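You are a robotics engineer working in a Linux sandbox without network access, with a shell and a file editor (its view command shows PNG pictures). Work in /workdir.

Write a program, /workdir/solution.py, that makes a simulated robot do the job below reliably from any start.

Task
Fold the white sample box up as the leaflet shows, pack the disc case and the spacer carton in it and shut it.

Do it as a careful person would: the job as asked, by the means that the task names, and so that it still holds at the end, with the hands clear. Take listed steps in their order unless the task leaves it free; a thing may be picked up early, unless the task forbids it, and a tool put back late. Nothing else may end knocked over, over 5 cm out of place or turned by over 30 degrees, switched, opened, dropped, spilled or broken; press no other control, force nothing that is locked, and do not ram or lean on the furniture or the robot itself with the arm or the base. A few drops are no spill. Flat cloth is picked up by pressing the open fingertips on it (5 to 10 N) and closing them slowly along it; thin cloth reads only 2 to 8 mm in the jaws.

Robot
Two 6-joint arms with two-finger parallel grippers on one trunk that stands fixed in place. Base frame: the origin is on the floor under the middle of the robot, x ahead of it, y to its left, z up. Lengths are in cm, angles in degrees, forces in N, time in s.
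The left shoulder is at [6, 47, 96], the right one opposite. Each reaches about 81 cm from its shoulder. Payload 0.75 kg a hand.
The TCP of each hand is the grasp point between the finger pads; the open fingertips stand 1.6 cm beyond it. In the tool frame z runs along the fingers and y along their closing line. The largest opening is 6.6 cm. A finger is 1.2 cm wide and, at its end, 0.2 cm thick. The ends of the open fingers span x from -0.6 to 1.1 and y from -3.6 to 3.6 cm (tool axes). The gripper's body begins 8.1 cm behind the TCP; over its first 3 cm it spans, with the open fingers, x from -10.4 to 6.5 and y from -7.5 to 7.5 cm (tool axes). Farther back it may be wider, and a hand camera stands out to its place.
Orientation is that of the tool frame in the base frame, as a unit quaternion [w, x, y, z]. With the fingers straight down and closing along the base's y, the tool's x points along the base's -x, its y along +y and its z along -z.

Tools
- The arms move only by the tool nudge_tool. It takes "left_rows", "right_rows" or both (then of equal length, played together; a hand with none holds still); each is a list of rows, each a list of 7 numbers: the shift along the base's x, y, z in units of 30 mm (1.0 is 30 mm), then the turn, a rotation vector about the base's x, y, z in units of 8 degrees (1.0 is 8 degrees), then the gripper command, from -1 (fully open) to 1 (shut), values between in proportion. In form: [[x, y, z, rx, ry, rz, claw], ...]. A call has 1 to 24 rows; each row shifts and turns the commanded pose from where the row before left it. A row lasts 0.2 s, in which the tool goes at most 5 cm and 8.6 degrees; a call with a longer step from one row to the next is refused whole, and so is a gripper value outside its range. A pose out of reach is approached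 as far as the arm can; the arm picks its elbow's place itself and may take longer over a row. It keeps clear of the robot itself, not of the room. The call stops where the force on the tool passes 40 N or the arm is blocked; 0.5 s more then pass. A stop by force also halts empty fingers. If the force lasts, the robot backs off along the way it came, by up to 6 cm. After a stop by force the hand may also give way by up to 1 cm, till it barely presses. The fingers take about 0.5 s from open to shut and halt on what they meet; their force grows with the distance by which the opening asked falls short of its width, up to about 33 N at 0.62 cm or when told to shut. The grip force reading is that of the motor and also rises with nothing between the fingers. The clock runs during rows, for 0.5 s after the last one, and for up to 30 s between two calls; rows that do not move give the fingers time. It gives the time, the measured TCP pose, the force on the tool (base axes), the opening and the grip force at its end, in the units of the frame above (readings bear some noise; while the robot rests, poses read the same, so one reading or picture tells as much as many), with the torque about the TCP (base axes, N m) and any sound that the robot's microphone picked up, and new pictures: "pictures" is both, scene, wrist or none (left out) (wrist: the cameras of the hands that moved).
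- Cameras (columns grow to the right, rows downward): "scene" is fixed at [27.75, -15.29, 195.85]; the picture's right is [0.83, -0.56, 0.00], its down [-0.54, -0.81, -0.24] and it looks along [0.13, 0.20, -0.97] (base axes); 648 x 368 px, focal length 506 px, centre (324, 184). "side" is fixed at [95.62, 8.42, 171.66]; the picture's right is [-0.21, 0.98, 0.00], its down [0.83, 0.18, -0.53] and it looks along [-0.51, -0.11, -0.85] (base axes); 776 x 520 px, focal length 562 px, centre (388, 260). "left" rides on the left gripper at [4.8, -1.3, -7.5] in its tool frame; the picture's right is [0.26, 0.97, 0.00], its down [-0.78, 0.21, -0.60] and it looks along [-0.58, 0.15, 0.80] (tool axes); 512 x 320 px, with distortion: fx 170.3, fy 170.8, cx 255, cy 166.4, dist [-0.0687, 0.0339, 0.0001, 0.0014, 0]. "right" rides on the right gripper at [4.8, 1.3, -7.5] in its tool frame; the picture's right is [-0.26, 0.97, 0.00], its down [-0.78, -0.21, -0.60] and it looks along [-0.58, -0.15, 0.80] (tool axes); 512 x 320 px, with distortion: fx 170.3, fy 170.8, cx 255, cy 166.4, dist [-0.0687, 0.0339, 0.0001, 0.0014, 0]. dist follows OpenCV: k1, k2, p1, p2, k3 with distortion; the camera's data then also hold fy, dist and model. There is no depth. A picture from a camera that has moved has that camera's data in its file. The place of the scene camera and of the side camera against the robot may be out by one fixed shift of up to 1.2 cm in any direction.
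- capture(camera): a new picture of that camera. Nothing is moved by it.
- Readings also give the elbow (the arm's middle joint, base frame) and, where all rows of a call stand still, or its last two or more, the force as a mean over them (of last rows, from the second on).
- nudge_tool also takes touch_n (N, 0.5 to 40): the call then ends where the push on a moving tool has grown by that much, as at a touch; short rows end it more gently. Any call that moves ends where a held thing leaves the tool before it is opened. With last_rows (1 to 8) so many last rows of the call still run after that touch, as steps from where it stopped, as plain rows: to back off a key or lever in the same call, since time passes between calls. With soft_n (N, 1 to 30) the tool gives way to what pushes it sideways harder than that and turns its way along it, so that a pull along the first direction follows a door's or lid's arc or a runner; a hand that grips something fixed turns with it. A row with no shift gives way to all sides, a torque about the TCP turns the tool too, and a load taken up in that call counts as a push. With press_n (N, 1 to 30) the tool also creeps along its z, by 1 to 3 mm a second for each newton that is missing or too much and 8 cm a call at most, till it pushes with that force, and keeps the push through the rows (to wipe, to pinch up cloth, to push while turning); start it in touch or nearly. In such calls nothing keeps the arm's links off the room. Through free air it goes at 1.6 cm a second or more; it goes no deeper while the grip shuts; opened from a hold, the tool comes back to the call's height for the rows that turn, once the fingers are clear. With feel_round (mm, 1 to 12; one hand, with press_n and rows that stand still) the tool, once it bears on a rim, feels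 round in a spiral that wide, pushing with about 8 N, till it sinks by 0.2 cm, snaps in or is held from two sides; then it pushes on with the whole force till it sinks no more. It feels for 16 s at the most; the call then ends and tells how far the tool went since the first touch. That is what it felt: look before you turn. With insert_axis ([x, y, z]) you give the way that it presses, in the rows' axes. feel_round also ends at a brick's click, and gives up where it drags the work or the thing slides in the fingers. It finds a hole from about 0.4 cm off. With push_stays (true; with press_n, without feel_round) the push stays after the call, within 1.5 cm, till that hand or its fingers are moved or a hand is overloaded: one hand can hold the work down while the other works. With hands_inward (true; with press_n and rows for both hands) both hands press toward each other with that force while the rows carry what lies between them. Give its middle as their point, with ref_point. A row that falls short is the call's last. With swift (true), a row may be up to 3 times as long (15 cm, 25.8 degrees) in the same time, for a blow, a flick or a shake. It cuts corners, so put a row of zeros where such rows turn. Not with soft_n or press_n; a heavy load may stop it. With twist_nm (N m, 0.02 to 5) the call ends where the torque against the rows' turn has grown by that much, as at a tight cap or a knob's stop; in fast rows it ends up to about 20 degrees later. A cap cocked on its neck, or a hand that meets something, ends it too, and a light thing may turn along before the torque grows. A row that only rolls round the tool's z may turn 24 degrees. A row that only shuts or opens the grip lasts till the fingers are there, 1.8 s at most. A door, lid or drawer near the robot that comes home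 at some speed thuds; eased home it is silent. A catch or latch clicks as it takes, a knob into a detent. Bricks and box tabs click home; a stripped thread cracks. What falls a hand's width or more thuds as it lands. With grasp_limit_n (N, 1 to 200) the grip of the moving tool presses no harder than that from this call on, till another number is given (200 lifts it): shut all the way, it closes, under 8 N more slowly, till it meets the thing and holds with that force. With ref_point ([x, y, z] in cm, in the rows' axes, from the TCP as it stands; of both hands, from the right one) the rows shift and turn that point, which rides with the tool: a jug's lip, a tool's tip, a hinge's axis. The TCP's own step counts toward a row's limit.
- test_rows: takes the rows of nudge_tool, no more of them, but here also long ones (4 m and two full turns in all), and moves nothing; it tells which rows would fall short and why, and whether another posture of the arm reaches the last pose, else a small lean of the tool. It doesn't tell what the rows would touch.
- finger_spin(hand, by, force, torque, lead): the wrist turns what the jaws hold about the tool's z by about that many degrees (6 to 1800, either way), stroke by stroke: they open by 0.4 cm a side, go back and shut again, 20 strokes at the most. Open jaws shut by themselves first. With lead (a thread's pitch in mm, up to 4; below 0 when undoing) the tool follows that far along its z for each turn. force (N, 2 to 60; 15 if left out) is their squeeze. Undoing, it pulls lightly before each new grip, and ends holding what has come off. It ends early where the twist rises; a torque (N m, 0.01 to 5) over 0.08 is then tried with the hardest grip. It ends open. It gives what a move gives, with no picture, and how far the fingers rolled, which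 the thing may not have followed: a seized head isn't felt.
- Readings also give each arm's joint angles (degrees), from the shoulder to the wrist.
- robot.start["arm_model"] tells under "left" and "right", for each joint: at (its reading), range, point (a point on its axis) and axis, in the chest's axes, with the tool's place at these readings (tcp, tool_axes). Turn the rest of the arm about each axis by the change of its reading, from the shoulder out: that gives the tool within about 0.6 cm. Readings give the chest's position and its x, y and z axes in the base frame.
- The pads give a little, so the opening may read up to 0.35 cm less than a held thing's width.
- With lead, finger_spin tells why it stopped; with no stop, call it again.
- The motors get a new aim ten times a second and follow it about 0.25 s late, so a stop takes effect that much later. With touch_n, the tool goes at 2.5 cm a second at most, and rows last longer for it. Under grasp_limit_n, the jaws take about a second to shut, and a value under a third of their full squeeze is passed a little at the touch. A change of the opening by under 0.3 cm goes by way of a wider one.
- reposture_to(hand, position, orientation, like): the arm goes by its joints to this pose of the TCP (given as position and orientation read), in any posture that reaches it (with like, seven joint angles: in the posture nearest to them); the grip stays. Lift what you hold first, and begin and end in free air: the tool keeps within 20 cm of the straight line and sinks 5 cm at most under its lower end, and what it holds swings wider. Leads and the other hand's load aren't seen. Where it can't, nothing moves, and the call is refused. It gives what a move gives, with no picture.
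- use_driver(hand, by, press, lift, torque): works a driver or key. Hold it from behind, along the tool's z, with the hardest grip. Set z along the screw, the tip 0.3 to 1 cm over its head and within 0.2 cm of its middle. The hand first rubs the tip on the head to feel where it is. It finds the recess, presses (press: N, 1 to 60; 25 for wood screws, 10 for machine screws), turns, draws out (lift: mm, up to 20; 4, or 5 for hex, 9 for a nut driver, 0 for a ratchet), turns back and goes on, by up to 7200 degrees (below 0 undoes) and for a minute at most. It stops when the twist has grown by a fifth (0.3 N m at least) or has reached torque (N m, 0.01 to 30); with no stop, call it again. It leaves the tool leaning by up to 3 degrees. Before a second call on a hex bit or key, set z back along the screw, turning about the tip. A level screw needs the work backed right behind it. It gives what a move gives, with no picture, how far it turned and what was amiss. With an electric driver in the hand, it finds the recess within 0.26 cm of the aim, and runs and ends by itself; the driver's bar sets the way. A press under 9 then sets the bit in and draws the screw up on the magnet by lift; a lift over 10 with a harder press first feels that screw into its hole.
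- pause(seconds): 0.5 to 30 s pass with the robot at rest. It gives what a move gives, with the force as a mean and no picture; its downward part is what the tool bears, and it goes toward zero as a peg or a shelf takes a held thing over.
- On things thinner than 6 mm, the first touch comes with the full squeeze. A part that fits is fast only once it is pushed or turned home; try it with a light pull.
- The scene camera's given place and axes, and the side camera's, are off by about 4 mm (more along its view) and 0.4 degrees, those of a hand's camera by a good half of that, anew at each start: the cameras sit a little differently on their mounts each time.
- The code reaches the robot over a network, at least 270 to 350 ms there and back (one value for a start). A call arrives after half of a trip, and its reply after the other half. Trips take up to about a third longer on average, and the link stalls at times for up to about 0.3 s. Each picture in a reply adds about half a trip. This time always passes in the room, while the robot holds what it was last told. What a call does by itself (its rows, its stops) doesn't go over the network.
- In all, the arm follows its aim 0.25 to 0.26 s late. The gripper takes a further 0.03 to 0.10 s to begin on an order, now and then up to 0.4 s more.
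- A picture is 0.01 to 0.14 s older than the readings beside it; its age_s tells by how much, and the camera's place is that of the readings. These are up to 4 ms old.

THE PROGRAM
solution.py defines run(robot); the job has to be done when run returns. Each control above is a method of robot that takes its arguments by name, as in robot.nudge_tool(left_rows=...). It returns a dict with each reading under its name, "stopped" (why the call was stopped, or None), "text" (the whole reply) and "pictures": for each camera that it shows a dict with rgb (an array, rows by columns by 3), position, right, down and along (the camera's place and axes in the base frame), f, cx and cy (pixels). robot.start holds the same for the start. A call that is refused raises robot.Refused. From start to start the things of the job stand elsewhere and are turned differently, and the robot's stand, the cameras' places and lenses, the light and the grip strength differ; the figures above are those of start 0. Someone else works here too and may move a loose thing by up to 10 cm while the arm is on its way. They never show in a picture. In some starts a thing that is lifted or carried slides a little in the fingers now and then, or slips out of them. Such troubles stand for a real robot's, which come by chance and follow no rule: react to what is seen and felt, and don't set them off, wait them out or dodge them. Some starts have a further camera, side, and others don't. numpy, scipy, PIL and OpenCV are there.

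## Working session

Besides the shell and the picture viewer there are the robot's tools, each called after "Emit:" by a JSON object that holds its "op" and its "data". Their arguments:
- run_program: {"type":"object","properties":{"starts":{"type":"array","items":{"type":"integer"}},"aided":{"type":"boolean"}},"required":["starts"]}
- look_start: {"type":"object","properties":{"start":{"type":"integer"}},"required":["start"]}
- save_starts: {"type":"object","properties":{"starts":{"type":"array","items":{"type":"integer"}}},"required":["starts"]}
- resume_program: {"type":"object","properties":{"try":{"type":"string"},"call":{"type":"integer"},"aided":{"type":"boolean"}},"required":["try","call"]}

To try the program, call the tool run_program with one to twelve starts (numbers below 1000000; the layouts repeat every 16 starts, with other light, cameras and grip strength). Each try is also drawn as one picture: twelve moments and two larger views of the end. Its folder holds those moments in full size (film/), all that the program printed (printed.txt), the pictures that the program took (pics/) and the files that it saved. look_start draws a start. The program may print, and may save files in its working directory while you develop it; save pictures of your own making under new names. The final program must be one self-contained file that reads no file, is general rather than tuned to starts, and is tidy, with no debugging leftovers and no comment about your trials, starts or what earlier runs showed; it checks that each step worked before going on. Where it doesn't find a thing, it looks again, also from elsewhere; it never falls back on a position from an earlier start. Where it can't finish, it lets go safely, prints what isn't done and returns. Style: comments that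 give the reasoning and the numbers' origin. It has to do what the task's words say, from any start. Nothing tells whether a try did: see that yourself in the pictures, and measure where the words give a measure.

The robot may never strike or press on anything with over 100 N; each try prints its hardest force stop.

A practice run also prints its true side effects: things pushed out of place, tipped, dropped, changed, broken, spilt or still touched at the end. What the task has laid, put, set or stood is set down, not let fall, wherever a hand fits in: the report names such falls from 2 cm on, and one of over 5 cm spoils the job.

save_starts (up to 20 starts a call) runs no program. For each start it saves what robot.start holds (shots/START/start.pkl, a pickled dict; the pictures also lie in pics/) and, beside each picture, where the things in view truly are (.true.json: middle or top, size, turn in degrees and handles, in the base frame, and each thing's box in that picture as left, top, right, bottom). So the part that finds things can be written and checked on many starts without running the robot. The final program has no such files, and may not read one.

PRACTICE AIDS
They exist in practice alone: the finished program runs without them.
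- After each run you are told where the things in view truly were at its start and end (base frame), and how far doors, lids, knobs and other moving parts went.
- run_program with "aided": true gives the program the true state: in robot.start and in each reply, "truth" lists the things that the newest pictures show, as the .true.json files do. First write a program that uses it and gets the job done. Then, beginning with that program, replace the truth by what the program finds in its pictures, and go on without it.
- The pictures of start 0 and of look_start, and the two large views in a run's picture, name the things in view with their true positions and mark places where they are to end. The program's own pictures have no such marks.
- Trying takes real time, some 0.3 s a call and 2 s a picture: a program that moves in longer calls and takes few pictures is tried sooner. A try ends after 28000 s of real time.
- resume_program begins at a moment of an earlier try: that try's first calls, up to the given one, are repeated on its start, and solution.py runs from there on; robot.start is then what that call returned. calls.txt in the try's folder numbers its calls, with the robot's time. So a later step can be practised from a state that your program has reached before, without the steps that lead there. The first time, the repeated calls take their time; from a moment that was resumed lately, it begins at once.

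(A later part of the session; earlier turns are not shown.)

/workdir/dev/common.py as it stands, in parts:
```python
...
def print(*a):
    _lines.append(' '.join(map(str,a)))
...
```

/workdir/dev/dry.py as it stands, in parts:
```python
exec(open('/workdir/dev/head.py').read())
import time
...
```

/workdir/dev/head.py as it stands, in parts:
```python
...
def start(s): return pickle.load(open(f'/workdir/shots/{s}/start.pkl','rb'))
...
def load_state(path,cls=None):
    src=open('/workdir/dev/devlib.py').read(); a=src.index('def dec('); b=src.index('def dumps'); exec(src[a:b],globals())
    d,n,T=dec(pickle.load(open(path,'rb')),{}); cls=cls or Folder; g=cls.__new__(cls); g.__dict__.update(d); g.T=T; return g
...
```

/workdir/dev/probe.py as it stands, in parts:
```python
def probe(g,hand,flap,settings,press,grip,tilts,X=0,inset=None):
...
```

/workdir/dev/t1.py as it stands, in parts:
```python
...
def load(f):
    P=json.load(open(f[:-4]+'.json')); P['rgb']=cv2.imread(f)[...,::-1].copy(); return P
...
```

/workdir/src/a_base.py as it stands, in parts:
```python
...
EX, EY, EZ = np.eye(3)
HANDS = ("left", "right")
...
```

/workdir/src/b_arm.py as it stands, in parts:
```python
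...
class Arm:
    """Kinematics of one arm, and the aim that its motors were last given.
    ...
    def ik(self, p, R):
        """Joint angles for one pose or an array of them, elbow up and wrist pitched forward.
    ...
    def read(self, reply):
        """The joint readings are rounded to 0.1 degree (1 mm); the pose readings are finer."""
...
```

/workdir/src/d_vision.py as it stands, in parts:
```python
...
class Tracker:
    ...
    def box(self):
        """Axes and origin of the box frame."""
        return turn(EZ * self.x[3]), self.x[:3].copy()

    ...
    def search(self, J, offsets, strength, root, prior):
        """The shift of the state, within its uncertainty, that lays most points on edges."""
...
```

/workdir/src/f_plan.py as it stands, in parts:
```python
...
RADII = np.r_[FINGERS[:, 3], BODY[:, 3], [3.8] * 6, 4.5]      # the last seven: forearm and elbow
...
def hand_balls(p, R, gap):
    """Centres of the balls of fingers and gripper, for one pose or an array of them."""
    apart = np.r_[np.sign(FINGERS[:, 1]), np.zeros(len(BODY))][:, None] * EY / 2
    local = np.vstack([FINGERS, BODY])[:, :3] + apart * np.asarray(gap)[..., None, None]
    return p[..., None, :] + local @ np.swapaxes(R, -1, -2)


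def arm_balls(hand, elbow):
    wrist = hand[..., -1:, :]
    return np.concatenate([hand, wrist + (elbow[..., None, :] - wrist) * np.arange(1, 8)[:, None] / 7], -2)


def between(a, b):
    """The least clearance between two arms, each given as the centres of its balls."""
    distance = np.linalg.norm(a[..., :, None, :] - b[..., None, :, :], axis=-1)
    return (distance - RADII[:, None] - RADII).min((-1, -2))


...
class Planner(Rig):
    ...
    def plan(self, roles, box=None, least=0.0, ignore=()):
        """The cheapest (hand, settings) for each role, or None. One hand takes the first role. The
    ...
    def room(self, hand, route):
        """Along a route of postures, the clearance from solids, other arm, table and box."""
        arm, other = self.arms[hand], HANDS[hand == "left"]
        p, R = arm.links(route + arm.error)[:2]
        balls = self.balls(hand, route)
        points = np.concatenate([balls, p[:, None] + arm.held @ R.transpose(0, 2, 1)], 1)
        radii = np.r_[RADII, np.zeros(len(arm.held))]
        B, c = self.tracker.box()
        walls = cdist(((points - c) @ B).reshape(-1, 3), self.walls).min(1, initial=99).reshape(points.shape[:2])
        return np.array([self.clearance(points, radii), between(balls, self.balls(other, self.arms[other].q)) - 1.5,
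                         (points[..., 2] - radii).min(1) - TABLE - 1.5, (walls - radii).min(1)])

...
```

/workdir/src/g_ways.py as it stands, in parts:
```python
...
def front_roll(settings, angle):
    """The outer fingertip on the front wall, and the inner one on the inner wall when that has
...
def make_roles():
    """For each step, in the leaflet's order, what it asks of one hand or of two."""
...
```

```bash
cd /workdir && cat src/h_find.py; cat dev/head.py dev/e.py dev/build.sh dev/show.sh
```

```text
# ---------------------------------------------------------------- finding the things

def tints(view):
    """Maps of a picture, 1 where it is clearly so: wood, white board (wood: -1), blue, yellow."""
    smooth = cv2.GaussianBlur(view.rgb, (0, 0), 0.6)
    r, g, b = np.moveaxis(smooth / smooth[view.blue >= np.percentile(view.blue, 98)].mean(0), -1, 0)
    warm = (r - b) / (r + b + 0.2)      # the table's top has 0.25 to 0.35, a beige floor 0.12
    wood = ((warm - 0.13) / 0.07).clip(0, 1)
    return {"wood": wood, "white": (1 - wood) * ((b - 0.42) / 0.15).clip(0, 1) * (view.dark == 0) - wood,
            "blue": ((b - r) / (r + b + 0.4) / 0.1 - 0.35).clip(0, 1),
            "yellow": ((2 * g - r - b) / (r + g + b + 0.5) / 0.07 - 0.3).clip(0, 1)}


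def places_round(middle, reach, step):
    steps = np.arange(-reach, reach + step / 2, step)
    return np.stack(np.meshgrid(middle[0] + steps, middle[1] + steps, TABLE), -1).reshape(-1, 3)


def matches(view, image, rim, ring, places, yaws, step):
    """Places on the table and yaws at which the points rim lie on the most of an image and the
    points ring on the least, best first, each with the difference of the two means."""
    points, weights = np.vstack([rim, ring]), np.r_[np.ones(len(rim)) / len(rim), -np.ones(len(ring)) / len(ring)]

    def scores(places, yaws, order):
        grids = (view.pixels(places[:, None] + points @ rot(EZ, yaw).T) for yaw in yaws)
        return np.array([view.sample(image, uv, order) * view.shows(uv, 0) @ weights for uv in grids])

    coarse = scores(places, yaws, 0)
    while True:
        j, i = np.unravel_index(coarse.argmax(), coarse.shape)
        c, yaw = places[i], yaws[j]
        coarse[np.ix_(np.abs(wrap(yaws - yaw)) < 30, np.linalg.norm(places - c, axis=1) < 4 * step)] = -2
        for part in (2, 4, 8):
            near, turns = places_round(c, 3 * step / part, step / part), yaw + (yaws[1] - yaws[0]) / part * np.arange(-3, 4)
            fine = scores(near, turns, 1)
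            j, i = np.unravel_index(fine.argmax(), fine.shape)
            c, yaw = near[i], turns[j]
        yield c, yaw, fine.max()


def border(half, spacing):
    """Points along a rectangle round the origin."""
    x, y = (np.linspace(-h, h, int(2 * h / spacing) + 2) for h in half[:2])
    return np.array([(a, b, 0) for a in x for b in y[[0, -1]]] + [(a, b, 0) for a in x[[0, -1]] for b in y[1:-1]])


class Item:
    """A block to be packed: its size, its colour, its spot on the box's floor, its axes and middle."""

    def __init__(self, name, size, tint, spot):
        self.name, self.size, self.tint, self.spot = name, vec(*size), tint, vec(0, spot, CARD)
        self.R, self.c = np.eye(3), None

    def corners(self):
        return (np.mgrid[-1:2:2, -1:2:2, -1:2:2].reshape(3, -1).T * self.size / 2) @ self.R.T + self.c

    def yaw(self):
        return np.degrees(np.arctan2(self.R[1, 0], self.R[0, 0]))

    def ground(self):
        """Level axes along it, and the point under its middle."""
        return rot(EZ, self.yaw()), self.c - self.size[2] / 2 * EZ

    def attach(self, arm):
        p, R = arm.pose()
        self.in_hand, arm.held = (R.T @ self.R, (self.c - p) @ R), (self.corners() - p) @ R

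    def follow(self, arm):
        p, R = arm.pose()
        self.R, self.c = R @ self.in_hand[0], p + R @ self.in_hand[1]

    def spot_in(self, view, places, step):
        """Finds it lying flat by the coloured rim of its top."""
        top = self.size[2] * EZ
        image = cv2.dilate(tints(view)[self.tint], np.ones((2, 2)))
        c, yaw, score = next(matches(view, image, border(self.size / 2 - 0.3, 1.2) + top, border(self.size / 2 + 1.8, 2) + top,
                                     places, np.arange(0, 180, 8), step))
        self.score = score
        if score > 0.33:
            self.R, self.c = rot(EZ, yaw), c + top / 2
        return score > 0.33

    def silhouette(self, eye):
        """Points along its outline as seen from eye, and the outline's direction at each."""
        side = (eye - self.c) @ self.R
        rows = []
        for k, i, j in ((0, 1, 2), (1, 2, 0), (2, 0, 1)):
            for a in (1, -1):
                for b in (1, -1):
                    if (a * side[i] > self.size[i] / 2) != (b * side[j] > self.size[j] / 2):
                        e = self.R.T * self.size[:, None] / 2
                        rows += [(self.c + a * e[i] + b * e[j] + s * e[k], self.R[:, k])
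                                 for s in np.linspace(-0.85, 0.85, int(self.size[k] / 0.4))]
        return np.array(rows).transpose(1, 0, 2)

    def fit(self, view, spread):
        """Fits its outline to a close picture; spread is how far it may be off, in cm along and in
        radians about the base's axes. Returns the share of the outline that was found."""
        image, start, z = cv2.GaussianBlur(tints(view)[self.tint], (0, 0), 0.8), (self.R, self.c), np.zeros(6)
        for radius in (24, 18, 12, 8, 5, 3, 2.5):
            X, along = self.silhouette(view.p)
            uv = view.pixels(X)
            normal = (view.pixels(X + 0.05 * along) - uv)[:, ::-1] * [1, -1]
            normal *= (np.sign(((uv - view.pixels(self.c)) * normal).sum(1)) / (np.linalg.norm(normal, axis=1) + 1e-9))[:, None]
            offsets = np.arange(-radius, radius + 0.1, 0.5)
            grid = uv[:, None] + normal[:, None] * offsets[:, None]
            clear = view.shows(grid, 5) & (view.sample(view.dark, grid + 4 * normal[:, None], 0) == 0)
            slope = -np.gradient(view.sample(image, grid), 0.5, axis=1) * clear
            miss, found = offsets[(slope * np.exp(-0.3 * (offsets / radius) ** 2)).argmax(1)], slope.max(1) > 0.1
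            g = np.stack([((view.pixels(X + 0.01 * e) - uv) * normal).sum(1) / 0.01 for e in np.eye(3)], 1)
            A, step = np.hstack([g, cross(X - self.c, g)]) * spread, np.zeros(6)
            for _ in range(5):
                weight = 0.2 * found / (1 + ((miss - A @ step) / (radius / 3)) ** 2)
                step = np.linalg.solve(A.T @ (A * weight[:, None]) + np.eye(6), A.T @ (weight * miss) - z)
            z = z + step
            self.R, self.c = turn((z * spread)[3:]) @ start[0], start[1] + (z * spread)[:3]
        found &= np.abs(miss - A @ step) < 1.5
        share = found.sum() / max(30, clear[:, len(offsets) // 2].sum())
        self.last = uv, found, z
        if share < 0.5:
            self.R, self.c = start
        return share


def make_items():
    """Side by side across the box, they leave room for the fingers, the wings and the tuck."""
    return [Item("disc case", (12.8, 5.4, 2.3), "blue", 3.5), Item("spacer carton", (11.5, 5.0, 2.2), "yellow", -3.0)]


class Finder(Planner):
    """Finds the table, the box, the leaflet and the items."""

    def __init__(self, robot):
        super().__init__(robot)
        self.items = make_items()
        self.loose = list(self.items)       # those that are not yet packed
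        self.leaflet_score = 0

    def on_table(self, step, beyond):
        places = places_round((50, 5), 65, step)
        return places[self.table.distance(places) < beyond]

    def spot_table(self, view):
        """The top is what the wood spans. Where something light lies beyond an edge, a wall stands."""
        places, maps = places_round((50, 5), 75, 0.5), tints(view)
        uv = view.pixels(places)
        wood = ((view.sample(maps["wood"], uv) > 0.6) & view.shows(uv)).reshape(301, 301).astype(np.uint8)
        _, labels, stats, _ = cv2.connectedComponentsWithStats(cv2.morphologyEx(wood, cv2.MORPH_OPEN, np.ones((5, 5))))
        seen = places[(labels.ravel() > 0) & (stats[labels.ravel(), 4] > 400), :2]      # patches of over 100 cm^2
        if len(seen) < 4000:
            return False
        corners = cv2.approxPolyDP(cv2.convexHull(seen.astype(np.float32)), 0.8, True)[:, 0]
        corners, planes = np.c_[corners, np.full(len(corners), TABLE)], []
        for i, (a, b) in enumerate(zip(corners, np.roll(corners, -1, 0))):
            out = unit(cross(b - a, EZ))
            if out[0] > -0.95 or a[0] > 23:     # else it only passes out of sight, under the platform
                planes.append((*out, out @ a))
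            wall, uv = Solid([(*-out, -out @ a)]), view.pixels(np.linspace(a, b, 20) + 8 * out)
            if ((view.sample(maps["white"], uv) > 0.5) & view.shows(uv)).mean() > 0.5 and np.linalg.norm(b - a) > 20:
                if min(wall.distance(arm.shoulder) for arm in self.arms.values()) > 8:
                    self.solids["wall %d" % i] = wall
        self.table = Solid(planes)
        return True

    def spot_box(self, view, places, yaws):
        """Finds the box, folded as it is believed to be, by its white shape against the wood."""
        tracker = self.tracker
        (B, c), before = tracker.box(), (tracker.x, tracker.P)
        eye = (view.p - c) @ B
        grid = np.mgrid[-24:25:2, -28:45:2, 0:1][..., 0].transpose(1, 2, 0).astype(float)
        shape = (first_hit(fold(tracker.angles()), eye, grid.reshape(-1, 3))[0] >= 0).reshape(grid.shape[:2])
        found = matches(view, tints(view)["white"], grid[shape & ~binary_erosion(shape)],
                        grid[binary_dilation(shape) & ~shape], places, yaws, 2)
        most, best = 0, before
        for _, (c, yaw, _) in zip(range(8), found):
            tracker.x, tracker.P = (a.copy() for a in before)
            tracker.put(rot(EZ, yaw), c)
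            tracker.disturb(1.5, 4)
            share, count = tracker.update(view)
            if share > 0.7 and count > 80 and share * count > most:
                most, best = share * count, (tracker.x, tracker.P)
            if share > 0.85 and count > 150:
                break
        tracker.x, tracker.P = best
        tracker.publish()
        return most > 0

    def spot_leaflet(self, view):
        """The leaflet is a sheet of 42 by 29.7 cm that leans back to a height of 26.5 cm. Its upper
        part may stand against a white wall, so only the wood round its lower part counts. Seen
        whole, it scores 2."""
        def sheet(points):
            return np.array([(x, -9.65 + 0.45 * up, 0.89 * max(up, 0)) for x, up in points])

        across = np.linspace(-19, 19, 9)
        rim = sheet([(x, up) for x in across for up in (1.5, 12, 24)] + [(x, up) for x in (-20.5, -19.5, 19.5, 20.5) for up in (4, 9, 15)])
        ring = sheet([(x, -3) for x in across] + [(x, up) for x in (-22.5, -21.5, 21.5, 22.5) for up in (1, 5, 9)])
        places = self.on_table(2, 6)
        places = places[cdist(places, marks(self.tracker.placed())[0][::5]).min(1) > 9]
        c, yaw, score = next(matches(view, tints(view)["white"], rim, ring, places, np.arange(0, 360, 6), 2))
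        if score > max(1.25, self.leaflet_score):
            self.leaflet_score = score
            self.leaflet = c, yaw
            self.solids["leaflet"] = Solid([(1, 0, 0, 20.4), (-1, 0, 0, 20.4), (0, 1, 0, 10), (0, -0.89, 0.45, 9.2), (0, 0, 1, 27)],
                                           c, rot(EZ, yaw))
        return self.leaflet_score > 1.4

    def spot_item(self, view, item):
        found = item.spot_in(view, self.on_table(1, 2), 1)
        if found:
            self.solids[item.name] = Solid.block(item.size, item.c, item.R)
        return found

    def views(self):
        """Pictures of the table, for as long as something is looked for: from the fixed cameras,
        again with the arms out of their way, and from the hands' cameras."""
        fixed = [camera for camera in ("scene", "side") if camera in self.robot.start["pictures"]]
        yield from map(self.picture, fixed)
        if not any(len(arm.held) or arm.load.any() for arm in self.arms.values()):
            self.park(*HANDS)
            yield from map(self.picture, fixed)
            for hand, arm in self.arms.items():
                for x, y in ((22, 10), (30, 40), (42, 20)):
                    self.travel(hand, arm.shoulder + vec(x, -y * np.sign(arm.shoulder[1]), 9), DOWN, OPEN)
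                    yield self.picture(hand)
                    yield self.picture("scene")
                self.park(hand)

    def seek(self, name, spot):
        if not any(map(spot, self.views())):
            raise Failed("the %s is not to be seen" % name)

    def seek_item(self, item):
        self.seek(item.name, lambda view: self.spot_item(view, item))

    def locate(self, hand, item):
        """Fits an item that lies flat to a picture from a hand's camera."""
        view, before = self.picture(hand), item.c
        spread = np.r_[1, 1, 0.3, np.radians((1, 1, 4))]
        share = item.fit(view, spread)
        if share < 0.6:
            if not item.spot_in(view, places_round(before, 14, 1), 1) or item.fit(view, spread) < 0.6:
                item.c = before
                raise Stopped("the %s is not where it was" % item.name)
        self.note("located %.2f" % share, hand, np.linalg.norm(item.c - before))
        self.solids[item.name] = Solid.block(item.size, item.c, item.R)
        if np.linalg.norm(item.c - before) > 3:
            raise Stopped("the %s has moved" % item.name)

    def spot_box_nearby(self, view):
        yaws = np.degrees(self.tracker.x[3]) + np.arange(-48, 49, 6)
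        return self.spot_box(view, places_round(self.tracker.box()[1], 14, 2), yaws)

    def watch(self, hand):
        """A look at the box with a hand's camera. If that fits badly, the scene camera tells
        whether the box is still where it was."""
        self.look(hand)
        share, (B, c) = self.fit[0], self.tracker.box()
        if share < 0.7:
            view = self.look("scene")
            if self.fit[0] < 0.75 and not self.spot_box_nearby(view) and not share:
                raise Stopped("the box is not where it was")
            if np.linalg.norm(self.tracker.box()[1] - c) + 15 * np.linalg.norm(rotvec(B.T @ self.tracker.box()[0])) > 2.5:
                raise Stopped("the box has moved")

    def calibrate(self, hand, count=5):
        """Looks at the blank in postures that differ widely, which tells the joints' zero errors."""
        arm, rng = self.arms[hand], self.tracker.rng
        poses = [(rng.uniform((-9, -16, 6), (9, 22, 10)), rot(EZ, rng.uniform(-180, 180)) @ DOWN @ rot(EY, rng.uniform(5, 35)))
                 for _ in range(1500)]
        role = Role([(0, pose, [(*pose, OPEN)]) for pose in poses], {})
        seen = [arm.q * [1, 1, 1, 0, 1, 0]]
        for _ in range(count):
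            index = self.options(hand, role, self.tracker.box(), 1.5, ())[0]
            if not len(index):
                break
            B, c = self.tracker.box()
            q = arm.ik(role.p[index, 0] @ B.T + c, B @ role.R[index, 0])[0]
            pick = cdist(q * [3, 3, 3, 1, 1, 0.5], np.array(seen) * [3, 3, 3, 1, 1, 0.5]).min(1).argmax() if len(seen) > 1 else 0
            seen.append(q[pick])
            self.travel(hand, *self.world(*role.settings[index[pick]])[:2], OPEN)
            with suppress(Stopped):
                self.watch(hand)
        self.park(hand)

    def survey(self):
        """Until the leaflet is found, the hands stay above its height."""
        self.solids["leaflet"] = Solid([(0, 0, 1, TABLE + 27)])
        self.park(*HANDS)
        self.seek("table", self.spot_table)
        self.seek("box", lambda view: self.spot_box(view, self.on_table(2, 8), np.arange(0, 360, 6)))
        if not any(map(self.spot_leaflet, self.views())) and not self.leaflet_score:
            raise Failed("the leaflet is not to be seen")
        for item in self.items:
            self.seek_item(item)
        for hand in HANDS:
            self.calibrate(hand)
        # The scene camera's place against the arms is known now, and with it that of all it shows.
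        view = self.look("scene")
        self.leaflet_score -= 0.15
        self.spot_table(view)
        self.spot_leaflet(view)
        for item in self.items:
            self.spot_item(view, item)
import glob,pickle,json,sys
for f in sorted(glob.glob('/workdir/src/[a-y]_*.py')): exec(compile(open(f).read(),f,'exec'))
np.set_printoptions(precision=2,suppress=True,linewidth=200)
def start(s): return pickle.load(open(f'/workdir/shots/{s}/start.pkl','rb'))
def truth(s):
    T={}
    for c in start(s)['pictures']:
        for t in json.load(open(f'/workdir/shots/{s}/pics/000_{c}.true.json'))['things']: T[t['name']]=t
    return T
def load_state(path,cls=None):
    src=open('/workdir/dev/devlib.py').read(); a=src.index('def dec('); b=src.index('def dumps'); exec(src[a:b],globals())
    d,n,T=dec(pickle.load(open(path,'rb')),{}); cls=cls or Folder; g=cls.__new__(cls); g.__dict__.update(d); g.T=T; return g
def load_view(png):
    j=json.load(open(png[:-4]+'.json')); j['rgb']=cv2.imread(png)[...,::-1]; return View(png[:-4].split('_')[-1],j)
def drawfit(g,view,name,k=2):
    im=cv2.resize(view.rgb[...,::-1].astype('u1'),None,fx=k,fy=k,interpolation=cv2.INTER_CUBIC); uv,found,_=g.tracker.last
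    for u,f in zip(uv,found): cv2.circle(im,(int((u[0]+.5)*k),int((u[1]+.5)*k)),1,(0,200,0) if f else (0,0,255),-1)
    cv2.imwrite(name,im)
def run(robot):
    g=begin(robot,Job); g.walls=np.zeros((0,3)); rng=np.random.default_rng(1); out=[]
    g.solids["leaflet"] = Solid([(0, 0, 1, TABLE + 27)])
    A={}
    for h,s in (('left',1),('right',-1)):
        g.travel(h,vec(36,s*22,106),DOWN,OPEN)
    def rows(p0,R0,p1,R1,gap): return [*map(float,((p1-R1@TIP)-(p0-R0@TIP))/3),*map(float,np.degrees(rotvec(R1@R0.T))/8),1-gap/3.3]
    n=0
    while n<260:
        P={};
        for h in HANDS: P[h]=rot(rot(EZ,rng.uniform(0,360))@EX,rng.uniform(0,45))@rot(EZ,rng.uniform(-180,180))@DOWN
        p=vec(39,0,rng.uniform(82,90)); d=unit(rot(EZ,rng.uniform(-80,80))@EY+EZ*rng.uniform(-.3,.3)); gaps={h:rng.choice([0.,0.,3,6.6]) for h in HANDS}
        S=np.arange(30,-3,-.25); a,b=g.arms['right'],g.arms['left']
        qa,ea,ra=a.ik(p,P['right']); qb,eb,rb=b.ik(p+S[:,None]*d,np.tile(P['left'],(len(S),1,1)))
        ap=between(arm_balls(hand_balls(p,P['right'],gaps['right']),ea)[None],arm_balls(hand_balls(p+S[:,None]*d,np.tile(P['left'],(len(S),1,1)),gaps['left']),eb))
        if ap[0]<7 or ap.min()>-3: continue
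        i=np.flatnonzero(ap<7)[0]; j=np.flatnonzero(ap<-3)[0]
        ok=lambda arm,q:((q>arm.limits[:,0]+.15)&(q<arm.limits[:,1]-.1)).all() and (q[...,4]>.3).all() and (np.abs(q[...,[3,5]])<2.6).all()
        if not(ok(a,qa) and ok(b,qb[:j+1])): continue
        ss=np.linspace(S[i],S[j],21); L=[];Rr=[]
        # turn on the spot, far apart; then come together
        L.append(rows(*b.aim[:2],b.aim[0],P['left'],gaps['left'])); Rr.append(rows(*a.aim[:2],a.aim[0],P['right'],gaps['right']))
        L.append(rows(b.aim[0],P['left'],p+30*d,P['left'],gaps['left'])); Rr.append(rows(a.aim[0],P['right'],p,P['right'],gaps['right']))
        for s0,s1 in zip([30,*ss],ss):
            L.append(rows(p+s0*d,P['left'],p+s1*d,P['left'],gaps['left'])); Rr.append([0,0,0,0,0,0,1-gaps['right']/3.3])
        try: r=robot.test_rows(left_rows=L,right_rows=Rr)
        except robot.Refused as e: print(e); n+=20; continue
        out.append((p,d,P,gaps,ss,r['text'])); n+=1
    pickle.dump(out,open('probe.pkl','wb')); print(out[0][-1][:400]); flush(2)
#!/bin/bash
# build.sh [statefile]
cd /workdir; cat src/[a-y]_*.py dev/devlib.py dev/common.py dev/e.py > solution.py
if [ -n "$1" ]; then python -c "
import sys,zlib,base64
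print('STATE=%r'%base64.b64encode(zlib.compress(open(sys.argv[1],'rb').read())).decode())" $1 >> solution.py; fi
python -c "import ast;ast.parse(open('solution.py').read())"
#!/bin/bash
# show.sh run from to [width]
awk -v a=$2 -v b=$3 '{ if (match($0,/#[0-9]+/)) { n=substr($0,RSTART+1,RLENGTH-1)+0; if(n>=a&&n<=b) print } }' /workdir/runs/$1/out.txt | grep -v "${SKIP:-look#.* [lr] \(0.9\|1.\)}" | sed -E 's/np\.[a-z0-9]+\(([^)]*)\)/\1/g; s/array//g; s/  */ /g' | if [ -n "$KEEP" ]; then python3 -c "
import sys,re
k='$KEEP'.split(',')
for l in sys.stdin: print(re.sub(r' (\w+)=-?\d+',lambda m:m[0] if m[1] in k else '',l.rstrip()))"; else cat; fi | cut -c1-${4:-170}
```

```bash
cd /workdir && cat > dev/t19.py <<'E'
exec(open('/workdir/dev/head.py').read())
out=pickle.load(open('runs/061_start5/probe.pkl','rb'))
S=start(5); A={h:Arm(h,S) for h in HANDS}
from collections import Counter
print(Counter(re.sub(r'[\d.]+','#',o[-1])[:160] for o in out).most_common(6))
res=[]
for p,d,P,gaps,ss,text in out:
    m=re.search(r'row[s]? (\d+)[^|]*?other arm',text)
    qa,ea,_=A['right'].ik(p,P['right']); qb,eb,_=A['left'].ik(p+ss[:,None]*d,np.tile(P['left'],(21,1,1)))
    a=arm_balls(hand_balls(p,P['right'],gaps['right']),ea); b=arm_balls(hand_balls(p+ss[:,None]*d,np.tile(P['left'],(21,1,1)),gaps['left']),eb)
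    ap=between(a[None],b)
    if m:
        k=int(m[1])-3
        if k>=0:
            D=np.linalg.norm(a[:,None]-b[k][None],axis=-1)-RADII[:,None]-RADII; i,j=np.unravel_index(D.argmin(),D.shape)
            res.append((round(ap[k],1),i,j))
        else: res.append((99,-1,-1))
print(len(res)); print(sorted(res,reverse=True))
print([o[-1] for o in out if 'other arm' in o[-1]][0])
E
python dev/t19.py | sed 's/np\.[a-z0-9]*//g' | cut -c1-3500
```

```text
[('every row is in reach', 99), ('right hand would fall short: row #, #, #, #, #, #, #, #, #, #, #, #, #, #, #, #, #, #, #, #, #, #, # (row #: joint # at its end (# is at the shoulder); short by', 19), ('left hand would fall short: row # (row #: the arm would meet the other arm; short by # cm and # degrees; another posture of the arm reaches the last pose)', 14), ('left hand would fall short: row #, #, #, #, #, #, # (row #: the arm would meet the other arm; short by # cm and # degrees; another posture of the arm reaches th', 12), ('left hand would fall short: row #, #, #, #, #, #, #, #, #, #, #, #, #, #, #, #, #, #, #, #, #, #, # (row #: joint # at its end (# is at the shoulder); short by ', 11), ('left hand would fall short: row #, #, #, # (row #: the arm would meet the other arm; short by # cm and # degrees; another posture of the arm reaches the last po', 11)]
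89
[((1.7), (14), (9)), ((0.8), (6), (13)), ((0.6), (14), (9)), ((0.6), (12), (6)), ((0.3), (6), (9)), ((0.2), (12), (9)), ((-0.1), (10), (9)), ((-0.1), (9), (13)), ((-0.1), (7), (12)), ((-0.1), (6), (9)), ((-0.3), (6), (2)), ((-0.4), (6), (6)), ((-0.5), (9), (6)), ((-0.6), (10), (9)), ((-0.6), (6), (9)), ((-0.7), (6), (9)), ((-0.7), (6), (7)), ((-0.8), (7), (7)), ((-0.8), (6), (6)), ((-0.8), (6), (6)), ((-0.8), (2), (6)), ((-0.9), (9), (12)), ((-0.9), (9), (7)), ((-0.9), (6), (9)), ((-1.0), (13), (7)), ((-1.0), (9), (10)), ((-1.0), (7), (12)), ((-1.0), (6), (10)), ((-1.0), (6), (10)), ((-1.1), (9), (13)), ((-1.1), (9), (11)), ((-1.2), (6), (9)), ((-1.3), (11), (11)), ((-1.3), (10), (12)), ((-1.4), (10), (7)), ((-1.4), (9), (11)), ((-1.4), (9), (7)), ((-1.4), (9), (7)), ((-1.5), (5), (9)), ((-1.7), (7), (9)), ((-1.7), (7), (7)), ((-1.7), (6), (11)), ((-1.7), (6), (10)), ((-1.8), (7), (12)), ((-1.9), (10), (9)), ((-1.9), (9), (7)), ((-1.9), (8), (9)), ((-1.9), (6), (9)), ((-2.0), (6), (10)), ((-2.1), (9), (2)), ((-2.1), (7), (7)), ((-2.1), (6), (6)), ((-2.1), (6), (6)), ((-2.2), (10), (9)), ((-2.2), (9), (11)), ((-2.2), (8), (11)), ((-2.2), (7), (9)), ((-2.2), (2), (6)), ((-2.3), (7), (9)), ((-2.3), (7), (7)), ((-2.3), (6), (6)), ((-2.3), (6), (6)), ((-2.4), (8), (7)), ((-2.4), (7), (9)), ((-2.4), (6), (7)), ((-2.5), (9), (7)), ((-2.5), (7), (6)), ((-2.5), (6), (10)), ((-2.5), (6), (6)), ((-2.6), (11), (8)), ((-2.6), (9), (9)), ((-2.6), (8), (6)), ((-2.6), (7), (8)), ((-2.7), (6), (9)), ((-2.7), (6), (7)), ((-3.0), (11), (7)), ((-3.0), (8), (9)), ((-3.0), (7), (9)), ((-3.1), (9), (10)), ((-3.1), (7), (9)), ((-3.1), (7), (7)), ((-3.1), (7), (7)), ((-3.1), (6), (10)), ((-3.1), (6), (8)), ((-3.1), (6), (6)), ((-3.2), (8), (7)), ((-3.2), (7), (10)), ((-3.2), (6), (10)), ((-3.2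), (6), (6))]
left hand would fall short: row 16, 17, 18, 19, 20, 21, 22, 23 (row 16: the arm would meet the other arm; short by 0.6 cm and 0.0 degrees; another posture of the arm reaches the last pose)
```

```bash
cd /workdir && tail -25 runs/060_start114/out.txt | cut -c1-260; cat > dev/t20.py <<'E'
exec(open('/workdir/dev/head.py').read())
g=load_state('runs/060_start114/state_front.pkl',Job); g.roles=make_roles()
(h,s),(h2,s2),(h3,(top,R))=g.plan(g.roles['front']); print(h,s,h3,top,R[:,2])
B,c=g.tracker.box()
def bl(hand,p,R,gap):
    q,e,_=g.arms[hand].ik(B@p+c,B@R); return arm_balls(hand_balls(B@p+c,B@R,gap),e)
for up in (0,3.5):
    a=bl(h,*front_roll(s,180)); b=bl(h3,top+up*EZ,R,0)
    D=np.linalg.norm(a[:,None]-b[None],axis=-1)-RADII[:,None]-RADII; print(up,D.min(),np.unravel_index(D.argmin(),D.shape), D[14:].min(), D[:,14:].min())
E
python dev/t20.py
```

```text
   #641 push 3.6 gap 1.57 g28 F [-1. -0.  5.] miss [-0.03  0.42  0.85] RS=89 RBE=82 RFE=90 front=91 top=29 LS=90 inner=133 LBE=85 LFE=90 box 43.7 -3.2 0
   #642 squeezed 0.0 gap 1.34 g21 F [-0.  0.  7.] miss [-0.    0.3   0.85] RS=89 RBE=82 RFE=90 front=91 top=38 LS=90 inner=129 LBE=85 LFE=90 box 43.7 -3.2 0
   #645 left hand out of reach, approached as far as the arm can: row 9 (row 9: the arm would meet the other arm; short by 2.2 cm and 2.0 degrees)
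   #645 STOP it found no way there; nothing moved 0.0 gap 0.00 g20 F [-1.  5.  1.] miss [0. 0. 0.] RS=90 RBE=82 RFE=90 back=-1 front=91 top=58 LS=90 inner=121 LBE=85 LFE=90 box 43.8 -3.1 1
   look#646 scene 0.90 272 [43.92 -2.93 74.01] 13.3
   look#647 r 0.00 0 moved [-0. -0. -0.]
#647 measured front guess 90 seen 90.0+-12.0 true 90.5; top guess 55 seen 55.0+-12.0 true 58.1; inner guess 124 seen 124.0+-12.0 true 121.2; fit 0.00 0 box off [0.12 0.17] -0.7
   #647 STOP it found no way there; nothing moved 1.0 gap 0.00 g20 F [-1.  5.  1.] miss [0. 0. 0.] RS=90 RBE=82 RFE=90 back=-1 front=90 top=58 LS=90 inner=121 LBE=85 LFE=90 box 43.8 -3.1 1
   look#648 scene 0.90 273 [43.92 -2.93 74.01] 13.3
   look#649 r 0.00 0 moved [-0. -0. -0.]
#649 measured fit 0.00 0 box off [0.12 0.17] -0.7
   #649 STOP it found no way there; nothing moved 2.0 gap 0.00 g20 F [-1.  5.  1.] miss [0. 0. 0.] RS=90 RBE=82 RFE=90 back=-1 front=90 top=58 LS=90 inner=121 LBE=85 LFE=90 box 43.8 -3.1 1
   look#650 scene 0.90 272 [43.93 -2.92 74.01] 13.3
   look#651 r 0.00 0 moved [-0. -0. -0.]
#651 measured fit 0.00 0 box off [0.13 0.18] -0.7
   #651 STOP it found no way there; nothing moved 3.0 gap 0.00 g20 F [-1.  5.  1.] miss [0. 0. 0.] RS=90 RBE=82 RFE=90 back=-1 front=90 top=58 LS=90 inner=121 LBE=85 LFE=90 box 43.8 -3.1 1
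   look#652 scene 0.89 271 [43.93 -2.93 74.01] 13.3
   look#653 r 0.00 0 moved [-0. -0. -0.]
#653 measured fit 0.00 0 box off [0.13 0.17] -0.7
   #653 STOP it found no way there; nothing moved 4.0 gap 0.00 g20 F [-1.  5.  1.] miss [0. 0. 0.] RS=90 RBE=82 RFE=90 back=-1 front=90 top=58 LS=90 inner=121 LBE=85 LFE=90 box 43.8 -3.1 1
   look#654 scene 0.89 272 [43.92 -2.93 74.01] 13.3
   look#655 r 0.00 0 moved [-0. -0. -0.]
#655 measured fit 0.00 0 box off [0.12 0.17] -0.7
   #655 STOP it found no way there; nothing moved 5.0 gap 0.00 g20 F [-1.  5.  1.] miss [0. 0. 0.] RS=90 RBE=82 RFE=90 back=-1 front=90 top=58 LS=90 inner=121 LBE=85 LFE=90 box 43.8 -3.1 1
FAILED #655 it found no way there; nothing moved
right (0, 10, 1) left [-5.5  -8.7   5.63] [ 0.47 -0.41 -0.78]
0 1.6742811231941386 (np.int64(11), np.int64(2)) 2.75864211880692 13.627847222597019
3.5 0.2456760767114181 (np.int64(16), np.int64(9)) 0.2456760767114181 13.39149915785709
```

```bash
cd /workdir && cat dev/strokes.py; python dev/strokes.py 060 | cut -c1-220; KEEP=LS,RS dev/show.sh 060_start117 50 135 150 | grep -v "look#\|heard"
```

```text
import re,sys,glob
for f in sorted(glob.glob('runs/%s*/out.txt'%sys.argv[1])):
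    o=f.split('/')[1][4:]+':'; 
    for l in open(f):
        if l.startswith('===='): step=l.split(' ',2)[2].strip(); new=True
        if ' chose ' in l and step.split()[-1] in('side','inner','tuck','wing'):
            c=re.sub(r"np\.\w+\(([^)]*)\)|[()']",r'\1',l.split('chose ')[1].strip()).replace(', ',',')
            if new: o+='\n   %-10s %s:'%(step,c[0]+c[c.index(','):]); new=False
        m=re.match(r'#(\d+) measured (left side|right side|inner|tuck|left wing|right wing) guess (\S+) seen (\S+)\+-\S+ true (\S+);',l)
        if m and m[2]==step and not new: o+=' %s'%m[5]+('(%s)'%m[4] if abs(float(m[4])-float(m[5]))>3 else '')
        if 'force on the tool' in l: o+=' F!'
    print(o)
start112:
   right side l,-5.25,0,1: 3.6 21.3(24.8) 29.2 28.6 37.6 58.4
start113:
   left side  l,-1.75,0,-1: 0.1 F! 0.1 0.1 0.3 1.9 F! 17.1 26.3 27.9 29.3 31.3 33.5 34.7
start114:
   left side  l,0.0,0,-1: 1.3 20.7 32.3 32.6 40.7 63.1 86.8 96.7
   right side l,7.0,0,1: 8.6 25.8 36.1 36.9 36.8 36.9 39.8 61.2 86.7 96.9
   inner      r,0,8,1: 1.0(-10.4) 12.3 22.7 25.8 31.0 34.5 53.6(57.8) 78.1(81.7) 92.7(96.2)
start115:
   left side  l,0.0,0,-1: 1.3 19.8 30.7 33.5 34.8 35.3 35.3 35.5 39.3 63.3 86.2 96.0
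start117:
   right side r,-7.0,0,-1: 4.2 18.9 27.9 28.1 29.7 32.4 38.5 63.7 85.4 96.1
   left side  l,7.0,0,1: F! 0.2 5.3 23.3 35.5 65.2 86.9 96.5
   inner      r,0,15,1: 1.0 13.6 17.6 27.4 29.9 29.9 55.7 81.3 92.7
   tuck       l,0.0,0,1: 4.9 24.3 37.9 67.9 86.0
   left wing  l,24.5,0,1: 0.7 14.6 30.4 44.4 64.6 95.3
   right wing l,26.5,0,1: 17.4 30.5 33.2 55.4 91.9
start120:
   tuck       l,0.0,0,1: 5.2 24.5 36.2 64.6 85.8
   left side  r,-7.0,-15,-1: 21.8(25.9) 32.9 59.5 83.7 93.8
   right side l,7.0,-8,1: 0.1 0.2 0.7 1.0 3.9 22.8 32.9 35.1 37.1 64.8 87.1 96.3
start124:
   right side l,7.0,0,1: 11.0 22.6 30.3
start126:
   left side  l,1.75,0,-1: 0.1 0.1 0.1 0.3 0.4 0.9 15.4 27.0 31.6 44.0 58.9 82.8
 #52 shut 6.2 gap 6.18 g4 F [ 5. 3. 19.] miss [ 0.01 -0.08 -0.03] box 38.2 -2.6 0
 #54 tilt 15.2 gap 6.05 g10 F [ 6. 1. 22.] miss [-0.06 -0.23 -0.08] RS=20 box 38.2 -2.6 0
 #55 tilt 28.0 gap 4.49 g0 F [ 1. -1. 22.] miss [-0.58 -0.38 -0.39] RS=4 box 38.2 -2.6 0
#57 measured right side guess 2 seen 4.4+-1.2 true 4.2; fit 1.03 277 box off [-0.06 0.44] 0.8
#57 chose ('right', (-7.0, 0, -1))
 #67 shut 6.1 gap 6.18 g4 F [ 1. -0. 20.] miss [-0.04 -0.08 -0.03] RS=4 box 38.1 -2.6 0
 #69 tilt 15.4 gap 6.05 g10 F [ 5. 1. 21.] miss [-0.12 -0.22 -0.07] RS=25 box 38.1 -2.6 0
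 #70 tilt 28.0 gap 5.54 g9 F [ 7. 2. 19.] miss [ 0.06 -0.38 -0.1 ] RS=38 box 38.1 -2.5 0
 #71 tilt 40.0 gap 4.75 g7 F [ 9. 4. 20.] miss [ 0.22 -0.78 -0.27] RS=44 box 38.0 -2.3 0
#73 measured right side guess 24 seen 19.4+-1.1 true 18.9; fit 1.06 255 box off [-0.12 0.35] 2.1
#73 chose ('right', (-5.25, 0, -1))
 #86 shut 5.9 gap 5.43 g8 F [ 5. 4. 16.] miss [-0.02 -0.03 -0.03] RS=20 box 37.8 -2.3 0
 #88 tilt 16.5 gap 5.06 g9 F [ 3. 0. 16.] miss [ 0.08 -0.23 -0.1 ] RS=39 box 37.7 -2.3 0
 #89 tilt 28.0 gap 4.51 g4 F [ 5. 3. 14.] miss [ 0.15 -0.42 -0.19] RS=48 box 37.4 -2.3 0
 #90 tilt 40.0 gap 4.44 g3 F [ 5. 3. 18.] miss [ 0.16 -0.49 -0.2 ] RS=60 box 37.3 -2.3 0
#92 measured right side guess 33 seen 28.0+-1.1 true 27.9; fit 1.04 237 box off [0.03 0.33] 1.9
#92 chose ('right', (-5.25, 0, -1))
 #101 shut 5.6 gap 4.75 g5 F [-3. -3. 11.] miss [-0.13 -0.02 0.01] RS=32 box 37.1 -2.2 0
 #103 tilt 16.5 gap 4.11 g2 F [ 1. -1. 9.] miss [-0.06 -0.43 -0.11] RS=50 box 36.8 -2.3 0
#105 measured right side guess 28 seen 28.2+-1.2 true 28.1; fit 1.04 234 box off [0.09 0.4 ] 1.0
#105 chose ('right', (-3.5, 0, -1))
 #116 shut 5.6 gap 5.17 g4 F [-2. -4. 13.] miss [-0.06 -0.11 -0.01] RS=30 box 36.5 -2.1 0
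 #118 tilt 16.5 gap 4.51 g5 F [ 5. 2. 10.] miss [ 0.06 -0.24 -0.13] RS=50 box 36.3 -2.1 0
 #119 tilt 28.0 gap 4.14 g3 F [ 4. 3. 13.] miss [ 0.09 -0.41 -0.24] RS=59 box 36.1 -2.1 0
#121 measured right side guess 28 seen 29.7+-1.1 true 29.7; fit 1.08 226 box off [0.09 0.37] 1.6
#121 chose ('right', (-1.75, 0, -1))
 #128 shut 5.5 gap 5.08 g4 F [-2. -5. 13.] miss [-0.04 -0.16 -0.04] RS=32 box 35.8 -1.9 0
 #130 tilt 16.5 gap 4.22 g5 F [ 3. 1. 12.] miss [ 0.06 -0.32 -0.18] RS=52 box 35.6 -1.9 0
 #131 tilt 28.0 gap 4.09 g1 F [ 2. -0. 13.] miss [ 0.04 -0.44 -0.25] RS=64 box 35.5 -1.9 0
#133 measured right side guess 30 seen 32.2+-1.1 true 32.4; fit 1.06 209 box off [0.01 0.31] 0.8
#134 chose ('left', (7.0, -8, 1))
```

```bash
cd /workdir && KEEP=LS,RS dev/show.sh 060_start124 35 200 150 | grep -v "look#\|heard"; KEEP=LS,RS dev/show.sh 060_start113 35 125 130 | grep -v "look#\|heard"
```

```text
==== #43 right side
#43 chose ('left', (7.0, 0, 1))
 #52 shut 6.2 gap 6.10 g4 F [ 9. -5. 21.] miss [ 0.07 0.12 -0.02] box 34.6 3.1 0
 #54 tilt 15.2 gap 5.96 g10 F [ 4. -2. 20.] miss [-0.1 0.18 -0.01] RS=21 box 34.5 3.1 0
 #55 tilt 28.0 gap 4.87 g0 F [ 1. 0. 23.] miss [-0.55 0.28 -0.21] RS=11 box 34.5 3.1 0
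#57 measured right side guess 3 seen 10.3+-1.3 true 11.0; fit 0.97 162 box off [0.05 0.12] -0.2
#57 chose ('left', (7.0, 0, 1))
 #65 shut 6.1 gap 5.88 g9 F [ 4. -2. 18.] miss [ 0.07 0.03 -0.05] RS=12 box 34.3 3.2 0
 #67 tilt 16.5 gap 5.74 g8 F [ 7. -2. 19.] miss [-0.07 0.11 -0. ] RS=31 box 34.3 3.2 0
 #68 tilt 28.0 gap 5.35 g9 F [ 8. -2. 16.] miss [-0.11 0.19 -0.01] RS=43 box 34.2 3.2 0
 #69 tilt 40.0 gap 4.73 g7 F [ 7. -3. 17.] miss [-0.18 0.43 -0.16] RS=50 box 33.7 3.4 0
#71 measured right side guess 27 seen 22.3+-1.0 true 22.6; fit 0.97 148 box off [0.11 0.19] -0.2
#71 chose ('left', (7.0, -8, 1))
 #81 shut 5.8 gap 5.63 g4 F [ 4. -4. 12.] miss [-0.08 -0.06 0.04] RS=24 box 33.5 3.4 0
 #83 tilt 16.5 gap 4.84 g5 F [ 5. -3. 9.] miss [-0.09 0.11 -0.04] RS=42 box 33.3 3.6 0
 #84 tilt 28.0 gap 4.42 g4 F [ 4. -2. 12.] miss [-0.2 0.26 -0.16] RS=51 box 32.9 3.7 0
 #85 tilt 40.0 gap 4.40 g3 F [ 4. -1. 12.] miss [-0.22 0.26 -0.19] RS=62 box 32.9 3.7 0
#87 measured right side guess 35 seen 29.8+-0.9 true 30.3; fit 0.99 138 box off [0.14 0.08] 0.1
FAILED #87 the box cannot be brought to where a hand reaches the right side
 #48 located 0.81 0.9 gap 6.59 ('disc', ([-0.4 , -0.27, -0.61]), 0, 0)
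 #53 located 0.94 0.2 gap 6.59 ('disc', ([-0.39, -0.27, -0.78]), -1, 0)
 #58 down 0.0 gap 6.59 g0 F [ 4. -1. -0.] miss [0.14 0.05 0.24] box 37.0 10.0 0
 #59 gripped 0.0 gap 5.33 ('disc', ([-0.39, -0.27, -0.88]), -1, 0)
 #66 in hand 0.85 0.0 gap 5.33 ('disc', ([-0.36, -0.38, -0.93]), -1, 1)
 #69 set 0.0 gap 5.33 ('disc', ([-0.36, -0.28, 3.57]), 0, 1)
 #71 located 0.97 1.0 gap 6.25 ('disc', ([-0.66, -0.33, -0.8 ]), 0, 0)
==== #71 left side
#72 chose ('left', (-1.75, 0, -1))
 #82 shut 6.2 gap 6.07 g5 F [ 0. -4. 22.] miss [0.02 0.11 0.08] box 37.0 10.0 0
 #84 tilt 14.5 gap 4.51 g0 F [-0. 0. 21.] miss [ 0.66 0.17 -0.14] box 37.0 10.0 0
#86 measured left side guess -0 seen -0.3+-1.5 true 0.1; fit 1.04 166 box off [-0.38 -0.42] -0.0
#86 chose ('left', (-1.75, 0, -1))
 #94 stopped in row 7 (left hand): the force on the tool passed its limit at 42 N (the readings are from after the stop); the comm
#99 measured left side guess 10 seen 0.2+-1.5 true 0.1; fit 1.01 165 box off [-0.41 -0.31] 0.0
#99 chose ('left', (-1.75, 0, -1))
 #109 shut 6.2 gap 6.03 g6 F [ 2. -1. 22.] miss [ 0.05 -0.03 0.14] box 37.0 10.1 0
 #111 tilt 14.9 gap 4.59 g0 F [ 1. -1. 22.] miss [ 0.62 0.06 -0.11] box 37.0 10.1 0
#113 measured left side guess 0 seen -0.7+-1.5 true 0.1; fit 1.04 167 box off [-0.42 -0.36] 0.0
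#113 chose ('left', (-1.75, 0, -1))
 #125 shut 6.2 gap 6.03 g5 F [ 1. -1. 22.] miss [ 0.05 -0.13 0.17] box 37.0 10.2 0
```

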